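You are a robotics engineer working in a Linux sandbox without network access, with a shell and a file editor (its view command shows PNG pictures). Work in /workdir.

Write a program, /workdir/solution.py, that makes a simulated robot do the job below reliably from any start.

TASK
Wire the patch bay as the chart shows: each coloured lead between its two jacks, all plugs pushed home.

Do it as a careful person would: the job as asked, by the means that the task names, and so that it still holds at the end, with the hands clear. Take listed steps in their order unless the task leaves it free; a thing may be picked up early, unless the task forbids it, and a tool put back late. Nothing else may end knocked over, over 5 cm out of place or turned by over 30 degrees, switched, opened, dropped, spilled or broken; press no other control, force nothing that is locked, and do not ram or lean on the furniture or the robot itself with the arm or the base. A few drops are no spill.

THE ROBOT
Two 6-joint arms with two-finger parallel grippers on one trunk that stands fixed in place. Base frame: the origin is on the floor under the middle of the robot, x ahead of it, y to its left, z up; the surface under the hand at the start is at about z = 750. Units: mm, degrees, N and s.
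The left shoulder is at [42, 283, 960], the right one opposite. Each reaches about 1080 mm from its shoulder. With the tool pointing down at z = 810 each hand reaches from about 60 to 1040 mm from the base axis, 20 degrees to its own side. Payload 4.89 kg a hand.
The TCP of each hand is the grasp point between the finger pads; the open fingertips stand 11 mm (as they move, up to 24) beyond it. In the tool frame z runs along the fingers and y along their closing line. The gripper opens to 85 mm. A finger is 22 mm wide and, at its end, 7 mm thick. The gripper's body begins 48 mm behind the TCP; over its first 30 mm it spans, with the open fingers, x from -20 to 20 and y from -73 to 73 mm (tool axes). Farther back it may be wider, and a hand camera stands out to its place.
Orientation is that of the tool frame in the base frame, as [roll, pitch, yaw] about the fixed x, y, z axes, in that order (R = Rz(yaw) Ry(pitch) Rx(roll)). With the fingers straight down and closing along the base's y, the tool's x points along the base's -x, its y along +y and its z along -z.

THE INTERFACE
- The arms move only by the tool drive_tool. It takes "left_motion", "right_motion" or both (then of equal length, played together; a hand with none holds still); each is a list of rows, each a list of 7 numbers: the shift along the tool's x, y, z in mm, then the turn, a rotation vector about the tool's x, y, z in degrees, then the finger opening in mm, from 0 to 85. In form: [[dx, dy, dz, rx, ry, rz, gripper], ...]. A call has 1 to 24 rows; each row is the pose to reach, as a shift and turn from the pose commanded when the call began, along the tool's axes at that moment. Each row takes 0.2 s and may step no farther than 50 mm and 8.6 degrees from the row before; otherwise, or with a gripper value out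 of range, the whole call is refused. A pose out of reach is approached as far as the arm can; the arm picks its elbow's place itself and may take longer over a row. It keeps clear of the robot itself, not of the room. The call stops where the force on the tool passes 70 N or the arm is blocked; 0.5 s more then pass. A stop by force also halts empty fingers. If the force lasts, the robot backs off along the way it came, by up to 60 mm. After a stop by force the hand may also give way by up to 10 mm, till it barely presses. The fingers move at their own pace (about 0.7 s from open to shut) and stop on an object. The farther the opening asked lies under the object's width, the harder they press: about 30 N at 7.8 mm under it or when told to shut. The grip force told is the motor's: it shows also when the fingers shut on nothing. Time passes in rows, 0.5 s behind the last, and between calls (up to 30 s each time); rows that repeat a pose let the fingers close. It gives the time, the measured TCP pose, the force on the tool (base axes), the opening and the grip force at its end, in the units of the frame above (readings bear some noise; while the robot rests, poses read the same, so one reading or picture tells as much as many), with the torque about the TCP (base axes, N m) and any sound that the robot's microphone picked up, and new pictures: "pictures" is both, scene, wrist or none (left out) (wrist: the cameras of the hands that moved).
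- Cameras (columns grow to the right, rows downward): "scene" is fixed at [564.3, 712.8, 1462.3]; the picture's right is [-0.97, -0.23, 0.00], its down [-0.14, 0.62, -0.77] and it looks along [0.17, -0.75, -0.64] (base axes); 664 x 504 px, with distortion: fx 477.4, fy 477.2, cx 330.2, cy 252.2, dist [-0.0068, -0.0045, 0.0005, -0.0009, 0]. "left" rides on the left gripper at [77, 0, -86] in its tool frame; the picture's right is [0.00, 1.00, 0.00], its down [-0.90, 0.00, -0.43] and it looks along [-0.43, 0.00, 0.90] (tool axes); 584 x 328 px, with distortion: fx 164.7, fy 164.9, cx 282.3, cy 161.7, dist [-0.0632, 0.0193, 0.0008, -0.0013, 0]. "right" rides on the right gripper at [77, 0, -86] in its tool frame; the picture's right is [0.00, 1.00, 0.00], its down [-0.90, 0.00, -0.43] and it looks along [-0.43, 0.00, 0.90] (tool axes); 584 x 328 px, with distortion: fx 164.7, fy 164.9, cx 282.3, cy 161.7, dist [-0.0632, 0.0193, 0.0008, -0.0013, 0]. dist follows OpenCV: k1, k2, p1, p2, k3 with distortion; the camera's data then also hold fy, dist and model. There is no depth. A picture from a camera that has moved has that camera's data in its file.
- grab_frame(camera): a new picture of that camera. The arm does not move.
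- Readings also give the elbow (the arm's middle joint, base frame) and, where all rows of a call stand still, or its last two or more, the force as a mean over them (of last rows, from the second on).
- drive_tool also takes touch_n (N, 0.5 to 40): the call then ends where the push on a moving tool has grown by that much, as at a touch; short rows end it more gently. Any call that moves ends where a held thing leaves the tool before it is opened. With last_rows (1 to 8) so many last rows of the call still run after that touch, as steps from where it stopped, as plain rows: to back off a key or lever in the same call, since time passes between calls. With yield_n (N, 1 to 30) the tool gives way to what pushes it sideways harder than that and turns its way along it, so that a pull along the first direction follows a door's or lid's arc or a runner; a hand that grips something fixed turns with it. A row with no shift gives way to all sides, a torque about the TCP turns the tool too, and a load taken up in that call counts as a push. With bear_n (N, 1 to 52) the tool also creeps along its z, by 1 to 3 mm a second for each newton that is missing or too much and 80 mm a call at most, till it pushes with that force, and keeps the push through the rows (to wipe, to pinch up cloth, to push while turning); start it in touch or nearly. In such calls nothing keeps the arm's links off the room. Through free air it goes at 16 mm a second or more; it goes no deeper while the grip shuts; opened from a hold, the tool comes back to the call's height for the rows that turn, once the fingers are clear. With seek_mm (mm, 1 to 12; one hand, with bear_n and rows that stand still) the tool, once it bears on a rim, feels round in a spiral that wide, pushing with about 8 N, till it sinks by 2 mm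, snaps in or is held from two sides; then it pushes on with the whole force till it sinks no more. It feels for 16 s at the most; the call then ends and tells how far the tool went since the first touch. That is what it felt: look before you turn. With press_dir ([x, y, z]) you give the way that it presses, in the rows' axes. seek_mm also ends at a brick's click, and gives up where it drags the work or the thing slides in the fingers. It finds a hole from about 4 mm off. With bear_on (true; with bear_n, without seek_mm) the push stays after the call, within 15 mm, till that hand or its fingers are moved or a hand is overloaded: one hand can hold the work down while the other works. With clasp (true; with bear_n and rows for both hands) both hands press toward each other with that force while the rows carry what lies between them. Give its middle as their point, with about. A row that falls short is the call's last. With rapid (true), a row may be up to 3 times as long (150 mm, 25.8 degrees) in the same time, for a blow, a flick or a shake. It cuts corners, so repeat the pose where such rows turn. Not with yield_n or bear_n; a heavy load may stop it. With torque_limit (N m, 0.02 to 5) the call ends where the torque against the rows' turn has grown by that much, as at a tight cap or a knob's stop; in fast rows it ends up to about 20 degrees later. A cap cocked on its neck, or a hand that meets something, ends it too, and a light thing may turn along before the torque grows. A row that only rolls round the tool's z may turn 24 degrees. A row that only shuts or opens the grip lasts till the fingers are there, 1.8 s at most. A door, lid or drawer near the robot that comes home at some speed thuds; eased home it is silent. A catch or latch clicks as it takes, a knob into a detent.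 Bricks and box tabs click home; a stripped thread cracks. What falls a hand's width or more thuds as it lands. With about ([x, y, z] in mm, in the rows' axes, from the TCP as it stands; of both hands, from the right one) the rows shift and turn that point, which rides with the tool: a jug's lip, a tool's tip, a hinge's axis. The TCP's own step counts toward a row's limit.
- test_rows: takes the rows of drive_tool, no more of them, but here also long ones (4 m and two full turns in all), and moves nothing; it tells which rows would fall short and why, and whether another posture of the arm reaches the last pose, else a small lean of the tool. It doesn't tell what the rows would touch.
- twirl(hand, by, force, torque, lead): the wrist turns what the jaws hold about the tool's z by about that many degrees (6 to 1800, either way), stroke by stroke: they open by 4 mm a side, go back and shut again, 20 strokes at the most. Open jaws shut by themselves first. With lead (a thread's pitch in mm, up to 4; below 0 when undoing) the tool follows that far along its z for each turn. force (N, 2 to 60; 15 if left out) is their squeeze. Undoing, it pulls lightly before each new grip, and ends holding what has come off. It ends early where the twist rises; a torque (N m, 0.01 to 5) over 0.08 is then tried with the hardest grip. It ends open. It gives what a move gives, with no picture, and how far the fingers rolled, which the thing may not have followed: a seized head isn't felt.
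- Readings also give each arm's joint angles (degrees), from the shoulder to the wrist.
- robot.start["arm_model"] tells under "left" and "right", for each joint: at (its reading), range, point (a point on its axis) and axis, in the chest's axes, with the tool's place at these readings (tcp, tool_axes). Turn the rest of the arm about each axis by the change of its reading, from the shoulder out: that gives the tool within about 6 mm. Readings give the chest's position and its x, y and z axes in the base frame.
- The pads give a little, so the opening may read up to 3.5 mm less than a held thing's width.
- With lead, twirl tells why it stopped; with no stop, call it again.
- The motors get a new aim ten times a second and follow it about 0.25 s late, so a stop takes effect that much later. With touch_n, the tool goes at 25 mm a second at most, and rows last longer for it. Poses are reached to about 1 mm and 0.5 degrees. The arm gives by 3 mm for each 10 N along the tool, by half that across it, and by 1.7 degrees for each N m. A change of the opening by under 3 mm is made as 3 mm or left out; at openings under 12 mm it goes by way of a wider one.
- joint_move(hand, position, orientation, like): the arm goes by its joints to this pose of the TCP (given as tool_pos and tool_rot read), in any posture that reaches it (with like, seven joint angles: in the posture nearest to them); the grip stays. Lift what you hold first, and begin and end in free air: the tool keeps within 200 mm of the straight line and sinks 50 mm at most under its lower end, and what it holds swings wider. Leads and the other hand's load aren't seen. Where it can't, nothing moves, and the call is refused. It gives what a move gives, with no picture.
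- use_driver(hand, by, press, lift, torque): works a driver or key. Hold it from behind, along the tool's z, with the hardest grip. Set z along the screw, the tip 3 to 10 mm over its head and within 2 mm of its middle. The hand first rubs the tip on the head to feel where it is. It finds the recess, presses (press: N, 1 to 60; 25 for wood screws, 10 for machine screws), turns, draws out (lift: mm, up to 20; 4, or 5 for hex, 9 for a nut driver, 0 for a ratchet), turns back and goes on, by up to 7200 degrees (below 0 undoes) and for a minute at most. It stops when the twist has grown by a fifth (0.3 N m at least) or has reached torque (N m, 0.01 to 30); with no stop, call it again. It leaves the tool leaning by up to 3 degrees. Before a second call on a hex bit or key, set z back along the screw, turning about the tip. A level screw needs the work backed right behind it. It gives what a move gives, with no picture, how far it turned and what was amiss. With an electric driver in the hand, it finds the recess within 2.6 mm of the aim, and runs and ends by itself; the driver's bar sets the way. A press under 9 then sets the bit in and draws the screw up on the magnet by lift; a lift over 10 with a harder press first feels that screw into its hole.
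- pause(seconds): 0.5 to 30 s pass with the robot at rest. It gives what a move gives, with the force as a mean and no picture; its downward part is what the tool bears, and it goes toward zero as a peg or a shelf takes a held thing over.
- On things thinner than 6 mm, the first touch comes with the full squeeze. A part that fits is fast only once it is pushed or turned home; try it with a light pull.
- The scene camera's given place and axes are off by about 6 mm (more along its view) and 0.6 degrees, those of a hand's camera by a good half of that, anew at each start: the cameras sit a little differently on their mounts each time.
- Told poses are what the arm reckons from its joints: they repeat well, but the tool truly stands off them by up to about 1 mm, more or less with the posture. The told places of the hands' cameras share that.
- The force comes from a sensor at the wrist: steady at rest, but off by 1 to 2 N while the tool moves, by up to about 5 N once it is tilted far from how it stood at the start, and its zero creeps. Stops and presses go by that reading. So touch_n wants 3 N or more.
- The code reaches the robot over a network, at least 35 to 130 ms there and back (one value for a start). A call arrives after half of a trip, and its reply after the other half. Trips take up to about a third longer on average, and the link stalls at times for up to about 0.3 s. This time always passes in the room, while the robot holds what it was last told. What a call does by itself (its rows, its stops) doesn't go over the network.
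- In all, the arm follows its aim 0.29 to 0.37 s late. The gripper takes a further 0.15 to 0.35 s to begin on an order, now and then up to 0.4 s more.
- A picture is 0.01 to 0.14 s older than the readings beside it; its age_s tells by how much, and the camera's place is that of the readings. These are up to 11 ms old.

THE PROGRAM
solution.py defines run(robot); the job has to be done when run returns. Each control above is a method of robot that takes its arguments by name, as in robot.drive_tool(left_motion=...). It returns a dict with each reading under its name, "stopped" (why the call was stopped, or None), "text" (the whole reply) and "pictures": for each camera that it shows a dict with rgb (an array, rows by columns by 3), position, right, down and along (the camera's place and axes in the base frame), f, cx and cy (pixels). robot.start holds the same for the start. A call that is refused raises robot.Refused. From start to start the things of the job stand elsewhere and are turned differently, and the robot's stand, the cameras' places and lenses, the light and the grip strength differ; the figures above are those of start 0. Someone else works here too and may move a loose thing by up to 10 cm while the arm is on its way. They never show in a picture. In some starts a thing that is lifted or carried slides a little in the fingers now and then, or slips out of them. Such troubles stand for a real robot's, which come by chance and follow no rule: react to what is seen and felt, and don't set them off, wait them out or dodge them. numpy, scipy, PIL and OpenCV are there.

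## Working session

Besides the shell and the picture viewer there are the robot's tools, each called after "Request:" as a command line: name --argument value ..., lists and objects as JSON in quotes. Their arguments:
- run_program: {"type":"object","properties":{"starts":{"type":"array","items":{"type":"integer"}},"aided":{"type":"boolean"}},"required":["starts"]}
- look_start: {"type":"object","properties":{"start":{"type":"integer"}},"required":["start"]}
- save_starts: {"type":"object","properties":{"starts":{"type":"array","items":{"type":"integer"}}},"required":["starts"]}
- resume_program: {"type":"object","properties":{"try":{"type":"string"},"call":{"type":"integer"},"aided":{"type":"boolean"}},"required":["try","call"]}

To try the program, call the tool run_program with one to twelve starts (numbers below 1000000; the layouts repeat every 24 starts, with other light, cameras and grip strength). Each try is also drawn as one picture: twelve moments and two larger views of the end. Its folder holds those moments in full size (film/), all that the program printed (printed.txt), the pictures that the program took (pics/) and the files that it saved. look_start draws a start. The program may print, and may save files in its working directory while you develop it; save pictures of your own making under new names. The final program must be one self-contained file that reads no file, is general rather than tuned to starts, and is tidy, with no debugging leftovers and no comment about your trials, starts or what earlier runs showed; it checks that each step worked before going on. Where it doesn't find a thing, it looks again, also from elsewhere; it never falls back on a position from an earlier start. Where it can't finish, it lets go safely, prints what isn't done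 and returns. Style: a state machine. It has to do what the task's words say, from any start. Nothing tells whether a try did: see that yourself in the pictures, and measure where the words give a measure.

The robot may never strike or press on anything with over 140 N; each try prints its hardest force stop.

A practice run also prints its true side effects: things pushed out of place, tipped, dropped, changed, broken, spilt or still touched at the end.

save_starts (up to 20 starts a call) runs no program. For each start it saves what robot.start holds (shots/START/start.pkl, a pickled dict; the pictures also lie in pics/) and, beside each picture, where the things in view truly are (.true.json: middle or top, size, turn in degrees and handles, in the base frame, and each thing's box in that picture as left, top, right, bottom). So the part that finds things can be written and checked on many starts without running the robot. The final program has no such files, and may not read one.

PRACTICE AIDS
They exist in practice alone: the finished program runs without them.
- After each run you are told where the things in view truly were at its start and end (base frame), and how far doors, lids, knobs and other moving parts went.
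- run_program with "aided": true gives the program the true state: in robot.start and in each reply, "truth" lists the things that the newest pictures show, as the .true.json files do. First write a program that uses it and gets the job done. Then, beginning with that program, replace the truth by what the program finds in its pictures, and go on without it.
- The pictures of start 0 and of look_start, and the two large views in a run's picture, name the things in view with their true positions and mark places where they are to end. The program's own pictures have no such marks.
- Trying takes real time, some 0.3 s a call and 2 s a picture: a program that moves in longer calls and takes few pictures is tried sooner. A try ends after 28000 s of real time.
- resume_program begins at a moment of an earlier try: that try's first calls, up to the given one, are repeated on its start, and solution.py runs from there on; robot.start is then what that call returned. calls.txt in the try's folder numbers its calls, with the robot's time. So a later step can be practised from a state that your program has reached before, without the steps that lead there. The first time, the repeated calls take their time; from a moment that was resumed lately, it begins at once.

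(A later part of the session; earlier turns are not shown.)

```bash
cd /workdir && cat parts/k_job.py
```

```text
# -------------------------------------------------------------------- the job

class Job:
    """The state machine. Each state does one step, checks it and returns the next state."""
    SETBACKS_A_ROUND, ROUNDS, MOVES_A_LEAD, SHIFTS_A_LEAD = 8, 2, 3, 3

    def __init__(self, robot):
        self.work = Work(robot)
        self.space, self.arms = self.work.space, self.work.arms
        self.wiring, self.berths = {}, {}
        self.colour = self.options = self.jack = self.lean = None
        self.grasp = self.hold = self.carried = None
        self.views, self.fumbles = [], 0
        self.setbacks, self.moves, self.shifts, self.misses = (collections.Counter() for _ in range(4))
        self.leans, self.stowed = collections.defaultdict(list), set()
        self.searched, self.urgent, self.inspections, self.bay_sure = set(), [], 0, True

    def run(self):
        state = self.survey
        while state is not None:
            note("STATE", getattr(state, "func", state).__name__, self.colour)  #D
            try:
                state = state()
            except Exception as setback:
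                note("SETBACK", setback if isinstance(setback, Setback) else "BUG " + _tb.format_exc())  #D
                self.setbacks[self.colour] += 1
                if self.setbacks[self.colour] >= 2 * self.ROUNDS * self.SETBACKS_A_ROUND:
                    state = self.finish
                else:
                    state = self.shake_off if isinstance(setback, Snag) and self.grasp is None else self.recover

    def open_jacks(self, colour):
        return [jack for jack in self.wiring[colour] if jack not in self.space.seated]

    def unstarted(self):
        return [colour for colour in self.wiring if not self.space.jacks_of(colour)]

    # .................................................................. survey

    def survey(self):
        """Finds the bay and the chart, and reads the chart twice alike."""
        readings = []
        for view in itertools.chain(self.work.sweep(), self.work.face_chart()):
            self.work.find_fixtures(view)
            reading = self.space.chart and self.space.chart.read(view)
            if reading and reading in readings and self.space.bay:
                self.wiring = reading
                self.allot_berths()
                note(reading)  #D
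                return self.calibrate
            readings.append(reading)
        raise Setback("the bay or the chart could not be made out")

    def calibrate(self):
        """Calibrates each hand's camera that can see the bay."""
        done = []
        for arm in 2 * self.arms[::-1]:
            if arm not in done:
                self.work.find_fixtures(self.work.overview())
                with contextlib.suppress(Setback):
                    self.work.calibrate(arm)
                    done.append(arm)
                    self.work.align_scene(self.work.overview())
                note("   calibrated", [a.name for a in done])  #D
        if not done:
            self.wiring = {}
            raise Setback("the bay could not be looked at")
        return self.choose_lead

    # ............................................................ the order

    def column(self, colour, row=OUT):
        return dict(self.wiring[colour])[row]

    def waits(self, colour):
        """Whether a lead's second plug has to wait, since it would bar the way to another lead's jack in the back row."""
        return any(self.column(other) <= self.column(colour, IN) for other in self.to_the_right(colour))

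    def allot_berths(self):
        """Gives each waiting plug a front jack to stand in, if one is to spare; the others wait on the panel."""
        self.berths = {}
        for colour in sorted(filter(self.waits, self.wiring), key=self.column):
            needed = [jack for other, jacks in self.wiring.items() for jack in jacks if other not in self.berths]
            spare = [(IN, column) for column in (self.column(colour), self.column(colour) - 1) if column >= 0]
            if spare := [jack for jack in spare if jack not in [*needed, *self.berths.values()]]:
                self.berths[colour] = spare[0]

    def turn(self, colour):
        """Leads go in from left to right. A plug waits on the panel no longer than it must; berths are left last, from the right."""
        order = (0, self.column(colour))
        if colour in self.stowed:
            order = (1, -self.column(colour)) if colour in self.berths else (0, self.column(colour, IN) + 0.5)
        return self.setbacks[colour] // self.SETBACKS_A_ROUND, colour not in self.urgent[-1:], order

    def to_the_right(self, colour):
        return {other: jacks for other, jacks in self.wiring.items() if self.column(other) > self.column(colour)}

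    def landing(self, colour):
        """Which way from the first plug the second should stand: in front, or further left if that is where it is to go or wait."""
        if self.waits(colour) and colour not in self.berths:
            return -120.0
        return -112.0 if self.berths.get(colour, max(self.wiring[colour]))[1] < self.column(colour) else -97.0

    def doubted(self):
        return [colour for colour, plug in self.space.loose.items() if not plug.score and colour not in self.searched]

    def choose_lead(self):
        space = self.space
        view = self.work.overview()
        moved = self.work.find_fixtures(view)
        self.work.sense_leads([view], self.unstarted())
        if moved or not self.bay_sure:
            self.bay_sure, views = True, self.work.view_bay(3)
            self.work.locate_bay(views)
            self.work.track_bay(views)
            self.work.align_scene(view)
            self.searched.clear()
        self.work.sense_standing([view], self.searched)
        waiting = [colour for colour in self.wiring if self.open_jacks(colour) and self.turn(colour)[0] < self.ROUNDS]
        if not waiting or any(arm.heard("pop") for arm in self.arms):
            return self.inspect
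        due = min(waiting, key=self.turn)
        self.colour = colour = (self.doubted() or [due])[-1]
        self.options = Options(space, colour, min(self.wiring[colour]), self.landing(colour), self.leans[colour])
        if not space.jacks_of(colour):
            return self.find_lead
        if self.misses[colour] >= 3 and self.may_unplug():
            return self.unplug
        return self.take_second if colour == due and (colour in self.stowed or not self.waits(colour)) else self.stow_second

    # ..................................................... a lead on the table

    def study(self, colour):
        """Looks at a lead on the table, and at its neighbours, from three sides."""
        self.views = []
        near = Outlook((170.0, 210.0, 270.0), (42.0, 56.0, 70.0, 84.0))
        for outlook in (Outlook((230.0, 280.0, 340.0), (58.0, 70.0, 84.0)), near, near):
            lead = self.space.lying[colour]
            self.views.append(self.work.look_at(lead.beads[:, :3], outlook, self.views))
            self.work.sense_leads(self.views, self.unstarted(), lead.middle)
            if colour not in self.space.lying:
                raise Setback(f"the {colour} lead is not where it was")

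    def find_lead(self):
        space, colour, sweep = self.space, self.colour, self.work.sweep()
        while colour not in space.lying and (view := next(sweep, None)):
            self.work.sense_leads([view], self.unstarted())
        if colour in space.lying and space.lying[colour].middle[2] < PANEL_Z - 10.0:
            self.study(colour)
        else:
            self.views = self.work.sense_fallen(colour)
        if colour not in space.lying:
            raise Setback(f"the {colour} lead is nowhere to be seen")
        if space.under_chart(colour):
            raise Setback(f"the {colour} lead is caught under the chart")
        return self.plan_lead

    def plan_lead(self):
        """Wires the lead from where it lies, unless it had better be laid elsewhere first."""
        space, colour, options = self.space, self.colour, self.options
        lead, plans = space.lying[colour], [(BLOCKED, None)]
        for arm, plug in itertools.product(self.arms, lead.plugs):
            clutter = space.clutter(colour).plus([beside(lead.beads, plug.centre, plug.axis, TIP, 60.0)])
            plans += [(grasp.cost + options.best(arm, grasp.slant, grasp.side)[0], grasp)
                      for grasp in wiring_grasps(space, arm, plug, lead.rest(plug), clutter)]
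        cost, grasp = min(plans, key=lambda plan: plan[0])
        note("  direct", round(cost, 1), "least", round(options.least(), 1), len(lead.plugs), "plugs", grasp and (grasp.arm.name, grasp.slant, round(grasp.cost, 1), round(grasp.side), options.best(grasp.arm, grasp.slant, grasp.side)))  #D
        if grasp is None or cost > options.least() + 7.0 and self.moves[colour] < self.MOVES_A_LEAD:
            move_cost, *move = plan_move(space, colour, options)
            note("  move", round(move_cost, 1))  #D
            if move_cost < cost and move_cost < BLOCKED and self.moves[colour] < 3 * self.MOVES_A_LEAD:
                return functools.partial(self.move_lead, colour, *move)
        return functools.partial(self.take_first, grasp) if grasp else self.clear_neighbour

    def clear_neighbour(self):
        """Lays the lead that is most in the way somewhere else."""
        tree = cKDTree(self.space.lying[self.colour].beads[:, :3])
        nearness = {colour: np.sum(tree.query(lead.beads[:, :3])[0] < 45.0) for colour, lead in self.space.lying.items()}
        for colour in sorted(nearness, key=nearness.get, reverse=True):
            if colour != self.colour and nearness[colour] and self.moves[colour] < 2 * self.MOVES_A_LEAD:
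                self.study(colour)
                cost, *move = plan_move(self.space, colour)
                if cost < BLOCKED:
                    return functools.partial(self.move_lead, colour, *move)
        raise Setback("the lead cannot be taken hold of")

    def pinch(self, grasp, colour):
        """Goes in, with a last look on the way, and shuts the fingers."""
        arm, (p, R) = grasp.arm, grasp.pose()
        self.work.go(arm, backed_off(p, R), R)
        arm.grip(grasp.opening)
        view = self.work.look(arm)
        if grasp.plug:
            lying = grasp.plug.centre[2] < LYING_Z + 0.1
            plug = refine_plug([view, *self.views], colour, grasp.plug, lying, 2.0) if self.views else grasp.plug
            (fit,), (shown,) = outline_fit(view, colour, plug.centre[None], plug.axis[None], 2.5, lying)
            note("   last look", (plug.centre - grasp.plug.centre).round(1), round(angle_between(plug.axis, grasp.plug.axis), 1), round(fit, 2), round(shown, 2), "|", against(plug, view, colour))  #D
            if self.views and shown > 0.5 and fit < 0.2 * shown or np.linalg.norm(plug.centre - grasp.plug.centre) > 7.0:
                raise Setback("the plug is not where it was")
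            grasp = grasp.onto(plug)
            p, R = grasp.pose()
        elif view.sample(grasp.centre + 3.0 * sphere(20), view.mask(colour)).max() < 0.5:
            raise Setback("the cord is not where it was")
        self.grasp = grasp
        arm.tether = arm.p
        if grasp.centre[2] > PANEL_Z - 10.0 or self.space.jacks_of(colour):
            self.searched.clear()
        arm.creep([backed_off(p, R, share) for share in (0.85, 0.65, 0.45, 0.3, 0.15, 0.0)], [R] * 6, 8.0)
        arm.settle(p, R)
        arm.grip(SHUT)
        note("   width", arm.width, arm.reply[arm.name + "_grasp_force"], (arm.p - p).round(1), arm.force.round(1))  #D
        low, high = (6.0 if grasp.behind else 10.0, 16.0) if grasp.plug else (1.2, 7.0)
        if not low < arm.width < high:
            raise Setback(f"the fingers stopped at {arm.width:.0f} mm")
        self.hold = Hold(grasp.slant, grasp.depth, grasp.behind)

    def pick_up(self, grasp, colour):
        self.pinch(grasp, colour)
        self.carried = colour
        del self.space.lying[colour]
        grasp.arm.line(grasp.arm.p + 30.0 * UP, step=8.0)

    def lay_down(self, bend, way):
        grasp, arm = self.grasp, self.grasp.arm
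        places, axes = grasp.laying(bend, way, 20)
        self.work.go(arm, places[0], axes[0], grasp.load)
        self.work.look(arm)  #D
        arm.move(places[1:-1], axes[1:-1])
        arm.follow(*straight(arm.p, arm.R, places[-1], axes[-1], 4.0), touch_n=6.0)
        self.space.lying[self.carried] = Lead(beads(laid_out(bend, way), CORD_R))
        self.let_go(OPEN)

    def let_go(self, opening):
        arm = self.grasp.arm
        self.grasp = self.hold = self.carried = None
        self.fumbles = 0
        arm.grip(opening)
        arm.feel_along(*straight(arm.p, arm.R, backed_off(arm.p, arm.R), arm.R, 7.0))

    def move_lead(self, colour, grasp, bend, way):
        note("  grasp", colour, grasp.arm.name, "plug" if grasp.plug else f"cord {grasp.length:.0f}", grasp.slant, grasp.mirrored, round(grasp.cost, 1), grasp.centre.round(), "to", bend.round(), round(bearing(way)))  #D
        self.moves[colour] += 1
        self.pick_up(grasp, colour)
        self.lay_down(bend, way)
        return self.find_lead

    def take_first(self, grasp):
        self.pick_up(grasp, self.colour)
        return self.bring_first

    def see_hang(self):
        """Where the second plug hangs from the upright held one, and which way it points, in the tool frame; or None."""
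        arm = self.grasp.arm
        arm.wait(1.0)
        held, view = self.hold.plug(arm), self.work.look(arm)
        note("   in hand", against(held, view, self.colour))  #D
        self.work.track_bay([view])
        loose = hanging_plug(view, self.work.look(), self.colour, held)
        return loose and Plug((loose.centre - arm.p) @ arm.R, loose.axis @ arm.R)

    def bring_first(self):
        """Turns the held plug upright in front of the bay, sees how the lead hangs, and chooses the hand's lean."""
        grasp, arm, bay = self.grasp, self.grasp.arm, self.space.bay
        self.jack, lean = min(self.wiring[self.colour]), self.options.best(arm, grasp.slant, grasp.side)[1]
        shifts = np.array(list(itertools.product((-70.0, 0.0, 70.0, 140.0), (-90.0, -130.0, -180.0, -240.0), (180.0, 210.0, 240.0))))
        p, R = self.hold.upright(bay.jack(self.jack) + shifts @ bay.axes.T, lean)
        cost = self.space.cost(arm, p, R, arm.span, self.space.clutter(strict=True), 16.0, grasp.load)
        self.work.go(arm, p[np.argmin(cost + np.linalg.norm(shifts, axis=1) / 300)], R, grasp.load)
        hang = self.see_hang()
        if hang is None and self.setbacks[self.colour] < 2:
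            raise Setback("the lead does not hang freely")
        rest, drop = np.cross(grasp.inward, grasp.axis), grasp.drop
        if hang:
            offset = arm.R @ (hang.centre - self.hold.centre)
            rest, drop = grasp.pose()[1] @ arm.R.T @ spin(UP * SWERVE) @ flat(offset), -offset[2]
        self.grasp = grasp = dataclasses.replace(grasp, rest=rest, drop=drop)
< truncated lines 279-302 >
...* bay.axes[:, 1] if jack else spot
        self.work.go(arm, first + HEADROOM * UP - R @ hang.at(TIP), R, grasp.load)
        arm.tether = arm.p
        self.searched.clear()
        hang = self.see_hang() or hang
        note("   landing", ((spot - bay.jack(self.jack)) @ bay.axes).round(), jack)  #D
        landing = Landing(self.work, arm, self.colour, Plug(R @ hang.centre, R @ hang.axis))
        landing.gauge(first)
        if jack and any(landing.drop_in(self.space.bay.jack(jack), *way) for way in ((4.0, 9.0), (2.5, 9.0), (5.5, 12.0))):
            spot = self.space.bay.bottom(jack) + (SHAFT - MOUTH) * UP
        elif jack:
            landing.set_down(spot)
        return functools.partial(self.seat_plug, Plug(spot + TIP * UP, -UP, 0.0))

    # ........................................................ plugs on the bay

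    def seat_plug(self, landed=None):
        arm, space, colour = self.grasp.arm, self.space, self.colour
        arm.creep(*straight(arm.p, arm.R, *self.hold.upright(space.bay.jack(self.jack) + SKIM * UP, self.lean), 5.0), 9.0)
        view = self.work.look(arm)
        note("   in hand", against(self.hold.plug(arm), view, colour))  #D
        self.work.track_bay([view])
        self.bay_sure = False
        seating = Seating(arm, self.hold, space.bay.jack(self.jack), self.lean)
        if self.jack in self.wiring[colour]:
            seating.push_home()
            self.note_seated(self.jack, colour)
        else:
            seating.stand()
            space.loose[colour], self.misses[colour] = resting_plug(space.bay, self.jack), 0
            self.stowed.add(colour)
        self.bay_sure = True
        if landed:
            space.loose[colour] = landed
            self.leans[colour].append(self.lean)
        self.let_go(NARROW)
        self.work.look(arm)  #D
        return self.choose_lead

    def note_seated(self, jack, colour):
        self.space.seated[jack], self.space.sags[colour] = colour, Sag()
        self.space.loose.pop(colour, None)
        self.misses[colour] = 0
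        self.urgent = [other for other in self.urgent if other != colour]

    def locate_second(self):
        """Finds the loose plug of a lead whose other plug is home, and sees what has become of its neighbours."""
        space, colour = self.space, self.colour
        self.searched.add(colour)
        self.views = []
        while len(self.views) < 6:
            anchor, plug = space.ends(colour)
            ahead = (plug.centre - anchor.centre) @ space.bay.axes[:, 1] < 10.0 and len(self.views) < 4
            outlook = Outlook((125.0, 150.0, 180.0, 220.0, 280.0) if plug.score else (200.0, 240.0, 290.0), (36.0, 46.0, 56.0, 66.0),
                              50.0, 27.0, -space.bay.axes[:, 1] if ahead else None, anchor.centre)
            self.views.append(self.work.look_at(plug.at(np.array([-24.0, 0.0, 24.0])), outlook, self.views))
            self.work.track_bay(self.views)
            found = loose_plugs(self.views, colour, space.bay, anchor) if len(self.views) > 1 else []
            if found:
                note("     ", against(found[0], self.views[-1], colour))  #D
                steady = np.linalg.norm(found[0].centre - plug.centre) < 3.0 and angle_between(found[0].axis, plug.axis) < 10.0
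                space.loose[colour] = found[0]
                if steady and len(self.views) > 2 and found[0].score > 0.5:
                    self.work.sense_standing(self.views, self.searched)
                    show(self.views, space)  #D
                    return
        show(self.views, space)  #D
        self.misses[colour] += 1
        space.loose[colour].score = 0.0
        raise Setback("the loose plug was not found")

    def may_unplug(self):
        """Setting a lead down afresh takes the room on its right; without that room it is the last thing to try."""
        return self.turn(self.colour)[0] > 0 or not any(self.space.jacks_of(other) for other in self.to_the_right(self.colour))

    def remedy(self, then, fault=0.0):
        """The state that stands a badly placed loose plug better, judged by how the bay will be when it is taken; or None."""
        space, colour, jack = self.space, self.colour, self.jack
        spot = space.bay.jack((OUT, self.column(colour))) + HANG_GAP * heading(space.bay.yaw + self.landing(colour))
        cost = wiring_cost(then, colour, jack) + fault + 6.0 * self.misses[colour]
        note("   placed", colour, ((space.loose[colour].centre - space.ends(colour)[0].centre) @ space.bay.axes).round(), "tip", ((space.loose[colour].at(TIP) - space.ends(colour)[0].at(BARREL_HALF)) @ space.bay.axes).round(), "tilt", round(angle_between(space.loose[colour].axis, -UP)), "cost", round(cost), "fault", round(fault))  #D
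        if cost < 9.0 or self.shifts[colour] >= self.SHIFTS_A_LEAD * (1 + self.turn(colour)[0]):
            return None
        gain = cost - wiring_cost(then.shifted(colour, Plug(spot + TIP * UP, -UP)), colour, jack)
        effort, *plan = plan_second(space, colour, spot, (0.0, BY_NECK))
        note("   remedy gain", round(gain, 1), "effort", round(effort, 1), *(plan[0] and (plan[0].arm.name, plan[0].slant, plan[0].behind, round(plan[0].cost, 1), wrap(plan[2] - space.bay.yaw).round().astype(int).tolist()) or ()))  #D
        if gain > 20.0 and effort > 20.0 and self.may_unplug():
            return self.unplug
        return functools.partial(self.shift_second, spot, *plan) if effort < min(gain, 70.0) else None

    def stow_second(self):
        """Sees that a loose plug is where it can wait: in its berth, or else upright on the panel, since a leaning one slides."""
        space, colour = self.space, self.colour
        self.locate_second()
        self.jack, plug = self.berths.get(colour, self.open_jacks(colour)[0]), space.loose[colour]
        if colour in self.berths and not rests_in(plug, space.bay, self.jack):
            return self.remedy(space) or self.bring_second
        note("   rests", colour, ((plug.at(TIP) - space.bay.jack(self.jack)) @ space.bay.axes).round()) if colour in self.berths else None  #D
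        if colour not in self.berths:
            ahead = {other: jacks for other, jacks in self.to_the_right(colour).items() if self.column(other) <= self.jack[1]}
            tilt = angle_between(plug.axis, -UP) - 14.0 * self.shifts[colour]
            if remedy := self.remedy(space.wired(ahead), 10.0 * ramp(tilt, 12.0, 22.0)):
                return remedy
        if self.waits(colour):
            self.stowed.add(colour)
        return self.choose_lead

    def take_second(self):
        """Finds the loose plug whose turn it is; if its neighbours are as they were, it goes to its jack."""
        self.locate_second()
        self.jack = self.open_jacks(self.colour)[0]
        return self.choose_lead if self.doubted() else self.remedy(self.space) or self.bring_second

    def bring_second(self):
        """Skims the loose plug to the chosen jack, unless a neighbour had better go first."""
        space, colour = self.space, self.colour
        cost, grasp, tips, leans = plan_second(space, colour, space.bay.bottom(self.jack))
        note("  second plan", round(cost, 1), *(grasp and (grasp.arm.name, grasp.slant, round(grasp.cost, 1), grasp.opening, "leans", wrap(leans - space.bay.yaw).round().astype(int).tolist(), ((tips - space.bay.jack(space.jacks_of(colour)[0])) @ space.bay.axes)[:, :2].round().astype(int).tolist()) or ()))  #D
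        for other in space.loose if cost > 14.0 else ():
            if 0 < abs(self.column(other) - self.column(colour)) <= 3 and other not in self.urgent and {colour, other} <= self.stowed:
                later = wiring_cost(space.wired({other: self.wiring[other]}), colour, self.jack)
                note("  after", other, round(later, 1))  #D
                if later < cost - 8.0 and wiring_cost(space, other, self.open_jacks(other)[0]) < cost - 4.0:
                    self.urgent = [*(lead for lead in self.urgent if lead != colour), colour, other]
                    return self.choose_lead
        self.misses[colour] += 1
        if cost > 70.0:
            raise Setback("the loose plug cannot be brought to its jack")
        self.skim(grasp, tips, leans)
        return self.seat_plug

    def skim(self, grasp, tips, leans):
        """Takes the loose plug, turns it upright and carries it along just above the panel."""
        self.pinch(grasp, self.colour)
        arm, plug, self.lean = grasp.arm, self.grasp.plug, leans[-1]
        self.space.loose[self.colour], self.space.sags[self.colour] = Plug(plug.centre, plug.axis, 0.0), Sag()
        arm.line(arm.p + self.grasp.lift, step=5.0)
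        arm.forget("pop")
        arm.feel_along(*joined([(arm.p, arm.R), *zip(*self.hold.upright(tips, leans))], 8.0), undo=True)

    def shift_second(self, spot, grasp, tips, leans):
        """Stands the loose plug on a better spot."""
        arm, colour = grasp.arm, self.colour
        self.shifts[colour] += 1
        self.skim(grasp, np.r_[tips, [spot + SKIM * UP]], np.r_[leans, leans[-1]])
        self.work.look(arm)  #D
        arm.follow(*straight(arm.p, arm.R, arm.p - (SKIM + 2.0) * UP, arm.R, 2.0), touch_n=TUG_N)
        self.space.loose[colour], self.misses[colour] = Plug(spot + TIP * UP, -UP, 0.0), 0
        self.let_go(NARROW)
        return self.choose_lead

    def unplug(self):
        """Draws the seated plug out again, so that the loose one hangs free and can be set down afresh."""
        space, colour = self.space, self.colour
        jack, lean = space.jacks_of(colour)[0], self.leans[colour][-1]
        plug, clutter = seated_plug(space.bay, jack), space.clutter(colour)
        self.misses[colour] = 0
        self.shifts[colour] += 1
        self.leans[colour].append(lean)
        rest = flat(space.loose[colour].centre - plug.centre)
        grasps = [grasp for arm in self.arms for grasp in wiring_grasps(space, arm, plug, rest, clutter) if grasp.cost < 25.0]
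        if not grasps:
            raise Setback("the seated plug cannot be taken hold of")
        grasp = min(grasps, key=lambda g: g.cost + angle_between(-g.inward, heading(lean)) / 10 + self.options.best(g.arm, g.slant, g.side)[0])
        note("  unplug grasp", grasp.arm.name, round(grasp.cost, 1), grasp.slant, round(grasp.side), round(wrap(bearing(-grasp.inward) - space.bay.yaw)))  #D
        arm, grasp.drop, self.views = grasp.arm, 1.5 * HANG_DROP, []
        self.pinch(grasp, colour)
        arm.line(arm.p + (SHAFT + SKIM) * UP, step=3.0)
        note("   pulled", arm.force.round(1), arm.width)  #D
        arm.forget("pop")
        if arm.width < 10.0:
            raise Setback("the plug did not come out")
        del space.seated[jack], space.loose[colour]
        self.stowed.discard(colour)
        self.carried = colour
        arm.feel_along(*straight(arm.p, arm.R, arm.p + (grasp.drop + HEADROOM) * UP, arm.R, 8.0))
        return self.bring_first

    # ................................................................ the end

    def put_back(self):
        """Lays the carried lead in the clear; if that fails again and again, it is lowered where it is."""
        arm = self.grasp.arm
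        self.fumbles += 1
        if self.fumbles > 3:
            self.carried = None
            arm.follow(*straight(arm.p, arm.R, arm.p - (arm.p[2] - TABLE_Z - 30.0) * UP, arm.R, 5.0), touch_n=5.0)
            return
        tip = self.hold.plug(arm).at(TIP)
        if self.space.bay.box().distance(tip) < HOVER - 10.0 and tip[2] > PANEL_Z - SHAFT:
            arm.feel_along(*straight(arm.p, arm.R, arm.p + (PANEL_Z + HOVER - tip[2]) * UP, arm.R, 8.0))
        options = self.options if self.carried == self.colour and self.fumbles == 1 else None
        cost, bend, way = Places(self.space, self.carried, options).choose(self.grasp)
        if cost >= BLOCKED:
            raise Setback("there is no place to lay the lead")
        self.lay_down(bend, way)

    def shake_off(self):
        """Frees the fingers of a cord: they open wide and, the next time, turn; where there is no room, the hand steps aside."""
        arm = next(arm for arm in self.arms if arm.tether is not None)
        R = arm.R @ spin(UP * 50.0 * (-1) ** sum(self.setbacks.values()) * (arm.opening == WIDE))
        if self.space.cost(arm, arm.p, R, WIDE, self.space.clutter()) < BLOCKED:
            arm.grip(WIDE)
            arm.follow(*straight(arm.p, arm.R, arm.p, R), touch_n=TUG_N)
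        else:
            aside = arm.p + 25.0 * unit(self.space.chance.normal(size=3) + UP)
            arm.follow(*straight(arm.p, arm.R, aside, arm.R, 5.0), touch_n=TUG_N)
        return self.choose_lead

    def recover(self):
        """Puts down what the hand holds and draws back, so that the lead can be looked at afresh."""
        if self.carried and self.grasp.arm.width > 1.2:
            self.put_back()
        if self.grasp is not None:
            if self.colour in self.space.loose and self.grasp.arm.width > 1.2 and self.hold:
                held = self.hold.plug(self.grasp.arm)
                self.space.loose[self.colour] = Plug(held.centre, held.axis, 0.0)
            self.let_go(OPEN)
        if self.wiring:
            return self.choose_lead
        return self.survey if self.setbacks[None] < 3 else self.finish

    def inspect(self):
        """Sees that each plug stands in its jack. One that does not show there is taken up again, as is the least clear after a pop."""
        space, popped = self.space, sum(arm.forget("pop") for arm in self.arms)
        self.inspections += not popped
        if self.inspections > 2:
            return self.finish
        scores = self.work.judge_seated()
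        for rank, jack in enumerate(sorted(scores, key=scores.get)):
            if scores[jack] < (0.5 if rank < popped else 0.15):
                colour = space.seated.pop(jack)
                space.loose.pop(colour, None)
                self.stowed.discard(colour)
                if space.jacks_of(colour):
                    space.loose[colour] = Plug(space.bay.jack(jack) + TIP * UP, -UP, 0.0)
                    self.stowed.add(colour)
                self.searched.clear()
        return self.choose_lead if any(self.open_jacks(colour) for colour in self.wiring) else self.finish

    def finish(self):
        if self.grasp is not None:
            with contextlib.suppress(Setback):
                self.let_go(OPEN)
        for arm in self.arms:
            try:
                self.work.park(arm)
            except Setback as setback:
                print(f"The {arm.name} arm is not drawn back: {setback}")
        if not self.wiring:
            print("Not done: the bay or the chart could not be made out, so no lead is wired.")
        for colour in self.wiring:
            for row, column in self.open_jacks(colour):
                print(f"Not done: the {colour} plug in {('OUT', 'IN')[row]} jack {column + 1}.")
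        return None


def run(robot):
    watch(robot)  #D
    Job(robot).run()
```

```bash
cd /workdir && sed -n 272,312p parts/k_job.py; cat tmp/x_land.py; cat tmp/x_abort.py; cat devhead.py
```

```text
        if hang is None and self.setbacks[self.colour] < 2:
            raise Setback("the lead does not hang freely")
        rest, drop = np.cross(grasp.inward, grasp.axis), grasp.drop
        if hang:
            offset = arm.R @ (hang.centre - self.hold.centre)
            rest, drop = grasp.pose()[1] @ arm.R.T @ spin(UP * SWERVE) @ flat(offset), -offset[2]
        self.grasp = grasp = dataclasses.replace(grasp, rest=rest, drop=drop)
        cost, self.lean = self.options.best(arm, grasp.slant, grasp.side)
        note("   side", round(grasp.side), round(cost, 1), self.jack, wrap(self.lean - bay.yaw).round(), "drop", round(drop))  #D
        if cost > self.options.least() + 20.0:
            raise Setback("the lead hangs the wrong way round")
        return functools.partial(self.land_second, hang or Plug(self.hold.centre + drop * self.hold.axis, self.hold.axis))

    def landing_jack(self, spot):
        """The front jack that the hanging plug is to stand in, if one near its own spot is clear; or None."""
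        space, colour = self.space, self.colour
        if self.waits(colour) and colour not in self.berths:
            return None
        for jack in (self.berths.get(colour, max(self.wiring[colour])), (IN, self.column(colour))):
            above = space.bay.jack(jack) + UP * np.arange(20.0, 150.0, 15.0)[:, None]
            if np.linalg.norm(space.bay.jack(jack) - spot) < 50.0 and space.clutter().distance(above, 40.0).min() > 29.0:
                return jack
        return None

    def land_second(self, hang):
        """Sets the hanging plug down first, in a jack's mouth if it can be got to drop in."""
        grasp, arm, bay = self.grasp, self.grasp.arm, self.space.bay
        R = self.hold.upright(np.zeros(3), self.lean)[1]
        spot = bay.jack(self.jack) + max(np.linalg.norm(grasp.rest), HANG_GAP) * heading(self.lean + grasp.side)
        jack = self.landing_jack(spot)
        first = bay.jack(jack) + 11.0 * bay.axes[:, 1] if jack else spot
        self.work.go(arm, first + HEADROOM * UP - R @ hang.at(TIP), R, grasp.load)
        arm.tether = arm.p
        self.searched.clear()
        hang = self.see_hang() or hang
        note("   landing", ((spot - bay.jack(self.jack)) @ bay.axes).round(), jack)  #D
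        landing = Landing(self.work, arm, self.colour, Plug(R @ hang.centre, R @ hang.axis))
        landing.gauge(first)
        if jack and any(landing.drop_in(self.space.bay.jack(jack), *way) for way in ((4.0, 9.0), (2.5, 9.0), (5.5, 12.0))):
            spot = self.space.bay.bottom(jack) + (SHAFT - MOUTH) * UP
        elif jack:
class Job(Job):
    def landing(self, colour): return -97.0
    def land_second(self, hang):
        grasp, arm, space = self.grasp, self.grasp.arm, self.space
        R = self.hold.upright(np.zeros(3), self.lean)[1]
        mouth = space.bay.jack((IN, 0))
        def touching(off):
            tip = R @ (hang.at(TIP) - TIP * self.hold.axis)
            return self.hold.upright(mouth - tip + off, self.lean)
        self.work.go(arm, *touching(HEADROOM * UP), grasp.load)
        def true_tip():
            v = self.work.look(arm); ps = sorted(_truth(v.truth, self.colour), key=lambda q: -np.linalg.norm(q[0] - arm.p))
            c, a = ps[0]; return c + TIP * a - mouth, angle_between(a, -UP)
        arm.wait(1.5)
        fix = HEADROOM * UP - true_tip()[0]
        ax = frame(UP, heading(self.lean)); rng = np.random.default_rng(int(arm.p[0] * 10))
        sight, cross = ax @ unit(np.array([1, .35, 0])), ax @ unit(np.array([-.35, 1, 0]))
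        def raster(h, w, y0, y1, pitch, step):
            ys = np.arange(y0, y1 + .1, pitch)
            return [(touching(e + fix + h * UP + sight * w * (-1) ** k + cross * y)) for k, y in enumerate(ys)], step
        def spiral(h, r, pitch, step):
            t = np.sqrt(np.linspace(0, 1, int(np.pi * r * r / pitch / step) + 1)); a = 360 * t * r / pitch
            return [touching(e + fix + h * UP + ax @ (heading(x) * r * k - [0, 3, 0])) for x, k in zip(a, t)], 9.0
        for trial in range(24):
            s = rng.normal() * 3.5; e = ax @ np.array([s + rng.normal(), .35 * s + 1.5 * rng.normal(), .9 * s + rng.normal()])
            m = trial % 4
            path, step = [lambda: raster(-5, 9, -9, 5, 2.0, 4.5), lambda: raster(-11, 9, -12, 4, 2.0, 4.5), lambda: spiral(-7, 11, 3.0, 4.0), lambda: raster(-7, 10, -11, 6, 1.2, 5.0)][m]()
            top = (path[0][0] + 16 * UP, R)
            arm.line(*top); arm.wait(0.7)
            arm.move(*joined([(arm.p, arm.R), path[0]], 4.0))
            arm.move(*joined([(arm.p, arm.R)] + path, step))
            t1, a1 = true_tip()
            arm.move(*joined([(arm.p, arm.R), touching(e + fix - 13 * UP), self.hold.upright(space.bay.jack(self.jack) + SKIM * UP, self.lean)], 5.0))
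            t2, a2 = true_tip()
            note("TRIAL", m, (e @ ax).round(), "|", (t1 @ ax).round(), round(a1), "|", (t2 @ ax).round(), round(a2), "CAPT" if t2[2] < -4 and np.linalg.norm(flat(t2)) < 6 else "miss")
            arm.line(arm.p + 95 * UP, step=10.0)
            arm.line(*touching(fix + HEADROOM * UP))
            if trial % 6 == 5:
                arm.wait(1.5); fix = fix + HEADROOM * UP - true_tip()[0]
        return None
_MAXSET = 9
_RESUME = None
class _P(_pk.Pickler):
    def persistent_id(self, o):
        if o is _D["robot"]: return "robot"
        if isinstance(o, type) and globals().get(o.__name__) is o and o.__module__ == Job.__module__: return o.__name__
        if isinstance(o, type) and o.__name__ == "Job": return "Job"
class _U(_pk.Unpickler):
    def persistent_load(self, k): return _D["robot"] if k == "robot" else globals()[k]
class Job(Job):
    def recover(self):
        if sum(self.setbacks.values()) >= _MAXSET + _D.get("set0", 0):
            note("ABORT"); self.work.look(); [self.work.look(a) for a in self.arms]
            return None
        return super().recover()
    def choose_lead(self):
        self.views = []
        for a in self.arms: a.reply = None
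        try:
            with open(f"d/state_{_D['calls']}.pkl", "wb") as f: _P(f).dump((self, _D["n"]))
        except Exception as e: note("no snapshot", e)
        return super().choose_lead()
def run(robot):
    _D["robot"] = robot
    watch(robot)
    try:
        if _RESUME and robot.start.get("time_s", 0) > 1:
            job, _D["n"] = _U(open(f"/workdir/runs/{_RESUME[0]}/d/state_{_RESUME[1]}.pkl", "rb")).load(); _D["calls"] = _RESUME[1]
            _D["set0"] = sum(job.setbacks.values())
            job.survey = job.choose_lead
            for k, v in dict(shifts=collections.Counter(), bay_sure=True).items():
                if not hasattr(job, k): setattr(job, k, v)
        else:
            job = Job(robot)
        job.run()
    except Exception:
        note("CRASH", _tb.format_exc()); print(_tb.format_exc()[-400:])
    note("END real", round(_tm.time() - _D["t0"]))


import pickle as _pk, time as _tm, os as _os, traceback as _tb
_D = {"t": 0.0, "n": 0, "log": None, "t0": _tm.time(), "calls": 0}
np.set_printoptions(suppress=True, linewidth=200, legacy="1.25") if np.__version__ >= "2" else np.set_printoptions(suppress=True, linewidth=200)
def note(*a):
    if _D["log"] is None: _D["log"] = open("log.txt", "w")
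    print(f"[{_D['t']:6.1f} c{_D['calls']} p{_D['n']}]", *a, file=_D["log"], flush=True)
def watch(robot):
    for name in ("drive_tool", "grab_frame", "pause"):
        def wrapped(*a, _f=getattr(robot, name), **k):
            r = _f(*a, **k); _D["t"] = r.get("time_s", _D["t"]); _D["calls"] += 1
            if r.get("stopped") and "touch_n" not in k: note("    STOPPED", r["stopped"])
            return r
        setattr(robot, name, wrapped)
def _truth(truth, col):
    out = []
    for t in truth or []:
        if t["name"] == col + " plug":
            y = np.radians(t["yaw"]); ti = np.radians(t["tilt"])
            a = np.array([np.sin(y) * np.sin(ti), -np.cos(y) * np.sin(ti), -np.cos(ti)])
            out.append((np.array(t["centre"]) - 9 * a, a))
    return out
def against(p, view, colour):
    truth = _truth(getattr(view, "truth", None), colour)
    if not truth: return "-"
    c, a = min(truth, key=lambda q: np.linalg.norm(q[0] - p.centre)); d = p.centre - c; al = d @ a
    return f"TRUE along {al:.1f} off {(d - al * a).round(1)} ang {angle_between(a, p.axis):.1f}"
def dump(view, reply, arm, space):
    _D["n"] += 1; view.n = _D["n"]; view.truth = reply.get("truth"); _os.makedirs("d", exist_ok=True)
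    d = {k: v for k, v in reply["pictures"][view.camera.name].items() if k != "rgb"}
    d.update(truth=view.truth, cam=view.camera.name, mount=view.camera.mount.copy(), gain=view.camera.gain, mat_level=view.camera.mat_level,
             arms={a.name: (a.p, a.R, a.width) for a in space.arms}, seated=dict(space.seated),
             sags={c: (s.bends, s.doubt) for c, s in space.sags.items()}, loose={c: (p.centre, p.axis, p.score) for c, p in space.loose.items()},
             lying={c: (l.cord, [(p.centre, p.axis) for p in l.plugs]) for c, l in space.lying.items()},
             bay=space.bay and (space.bay.centre, space.bay.yaw), chart=space.chart and (space.chart.foot, space.chart.yaw), table=vars(space.table))
    _pk.dump(d, open(f"d/{view.n:03d}.pkl", "wb"))
    cv2.imwrite(f"d/{view.n:03d}.png", reply["pictures"][view.camera.name]["rgb"][..., ::-1])
def show(views, space):
    for v in views:
        im = np.ascontiguousarray((np.clip(v.rgb, 0, 1) * 255).astype(np.uint8)[..., ::-1])
        px = lambda p: tuple(np.clip(v.project(p), -5000, 5000).round().astype(int).tolist())
        ps = list(space.loose.values())
        for l in space.lying.values():
            for b in l.cord: cv2.circle(im, px(b[:3]), 1, (255, 0, 255), -1)
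            ps += l.plugs
        for c in set(space.seated.values()):
            for b in space.cord(c): cv2.circle(im, px(b[:3]), 1, (255, 0, 255), -1)
        for p in ps:
            cv2.line(im, px(p.at(-16.)), px(p.at(16.)), (255, 255, 0), 1); cv2.circle(im, px(p.at(TIP)), 2, (0, 255, 255), 1)
        cv2.imwrite(f"d/o{v.n:03d}.jpg", im)
```

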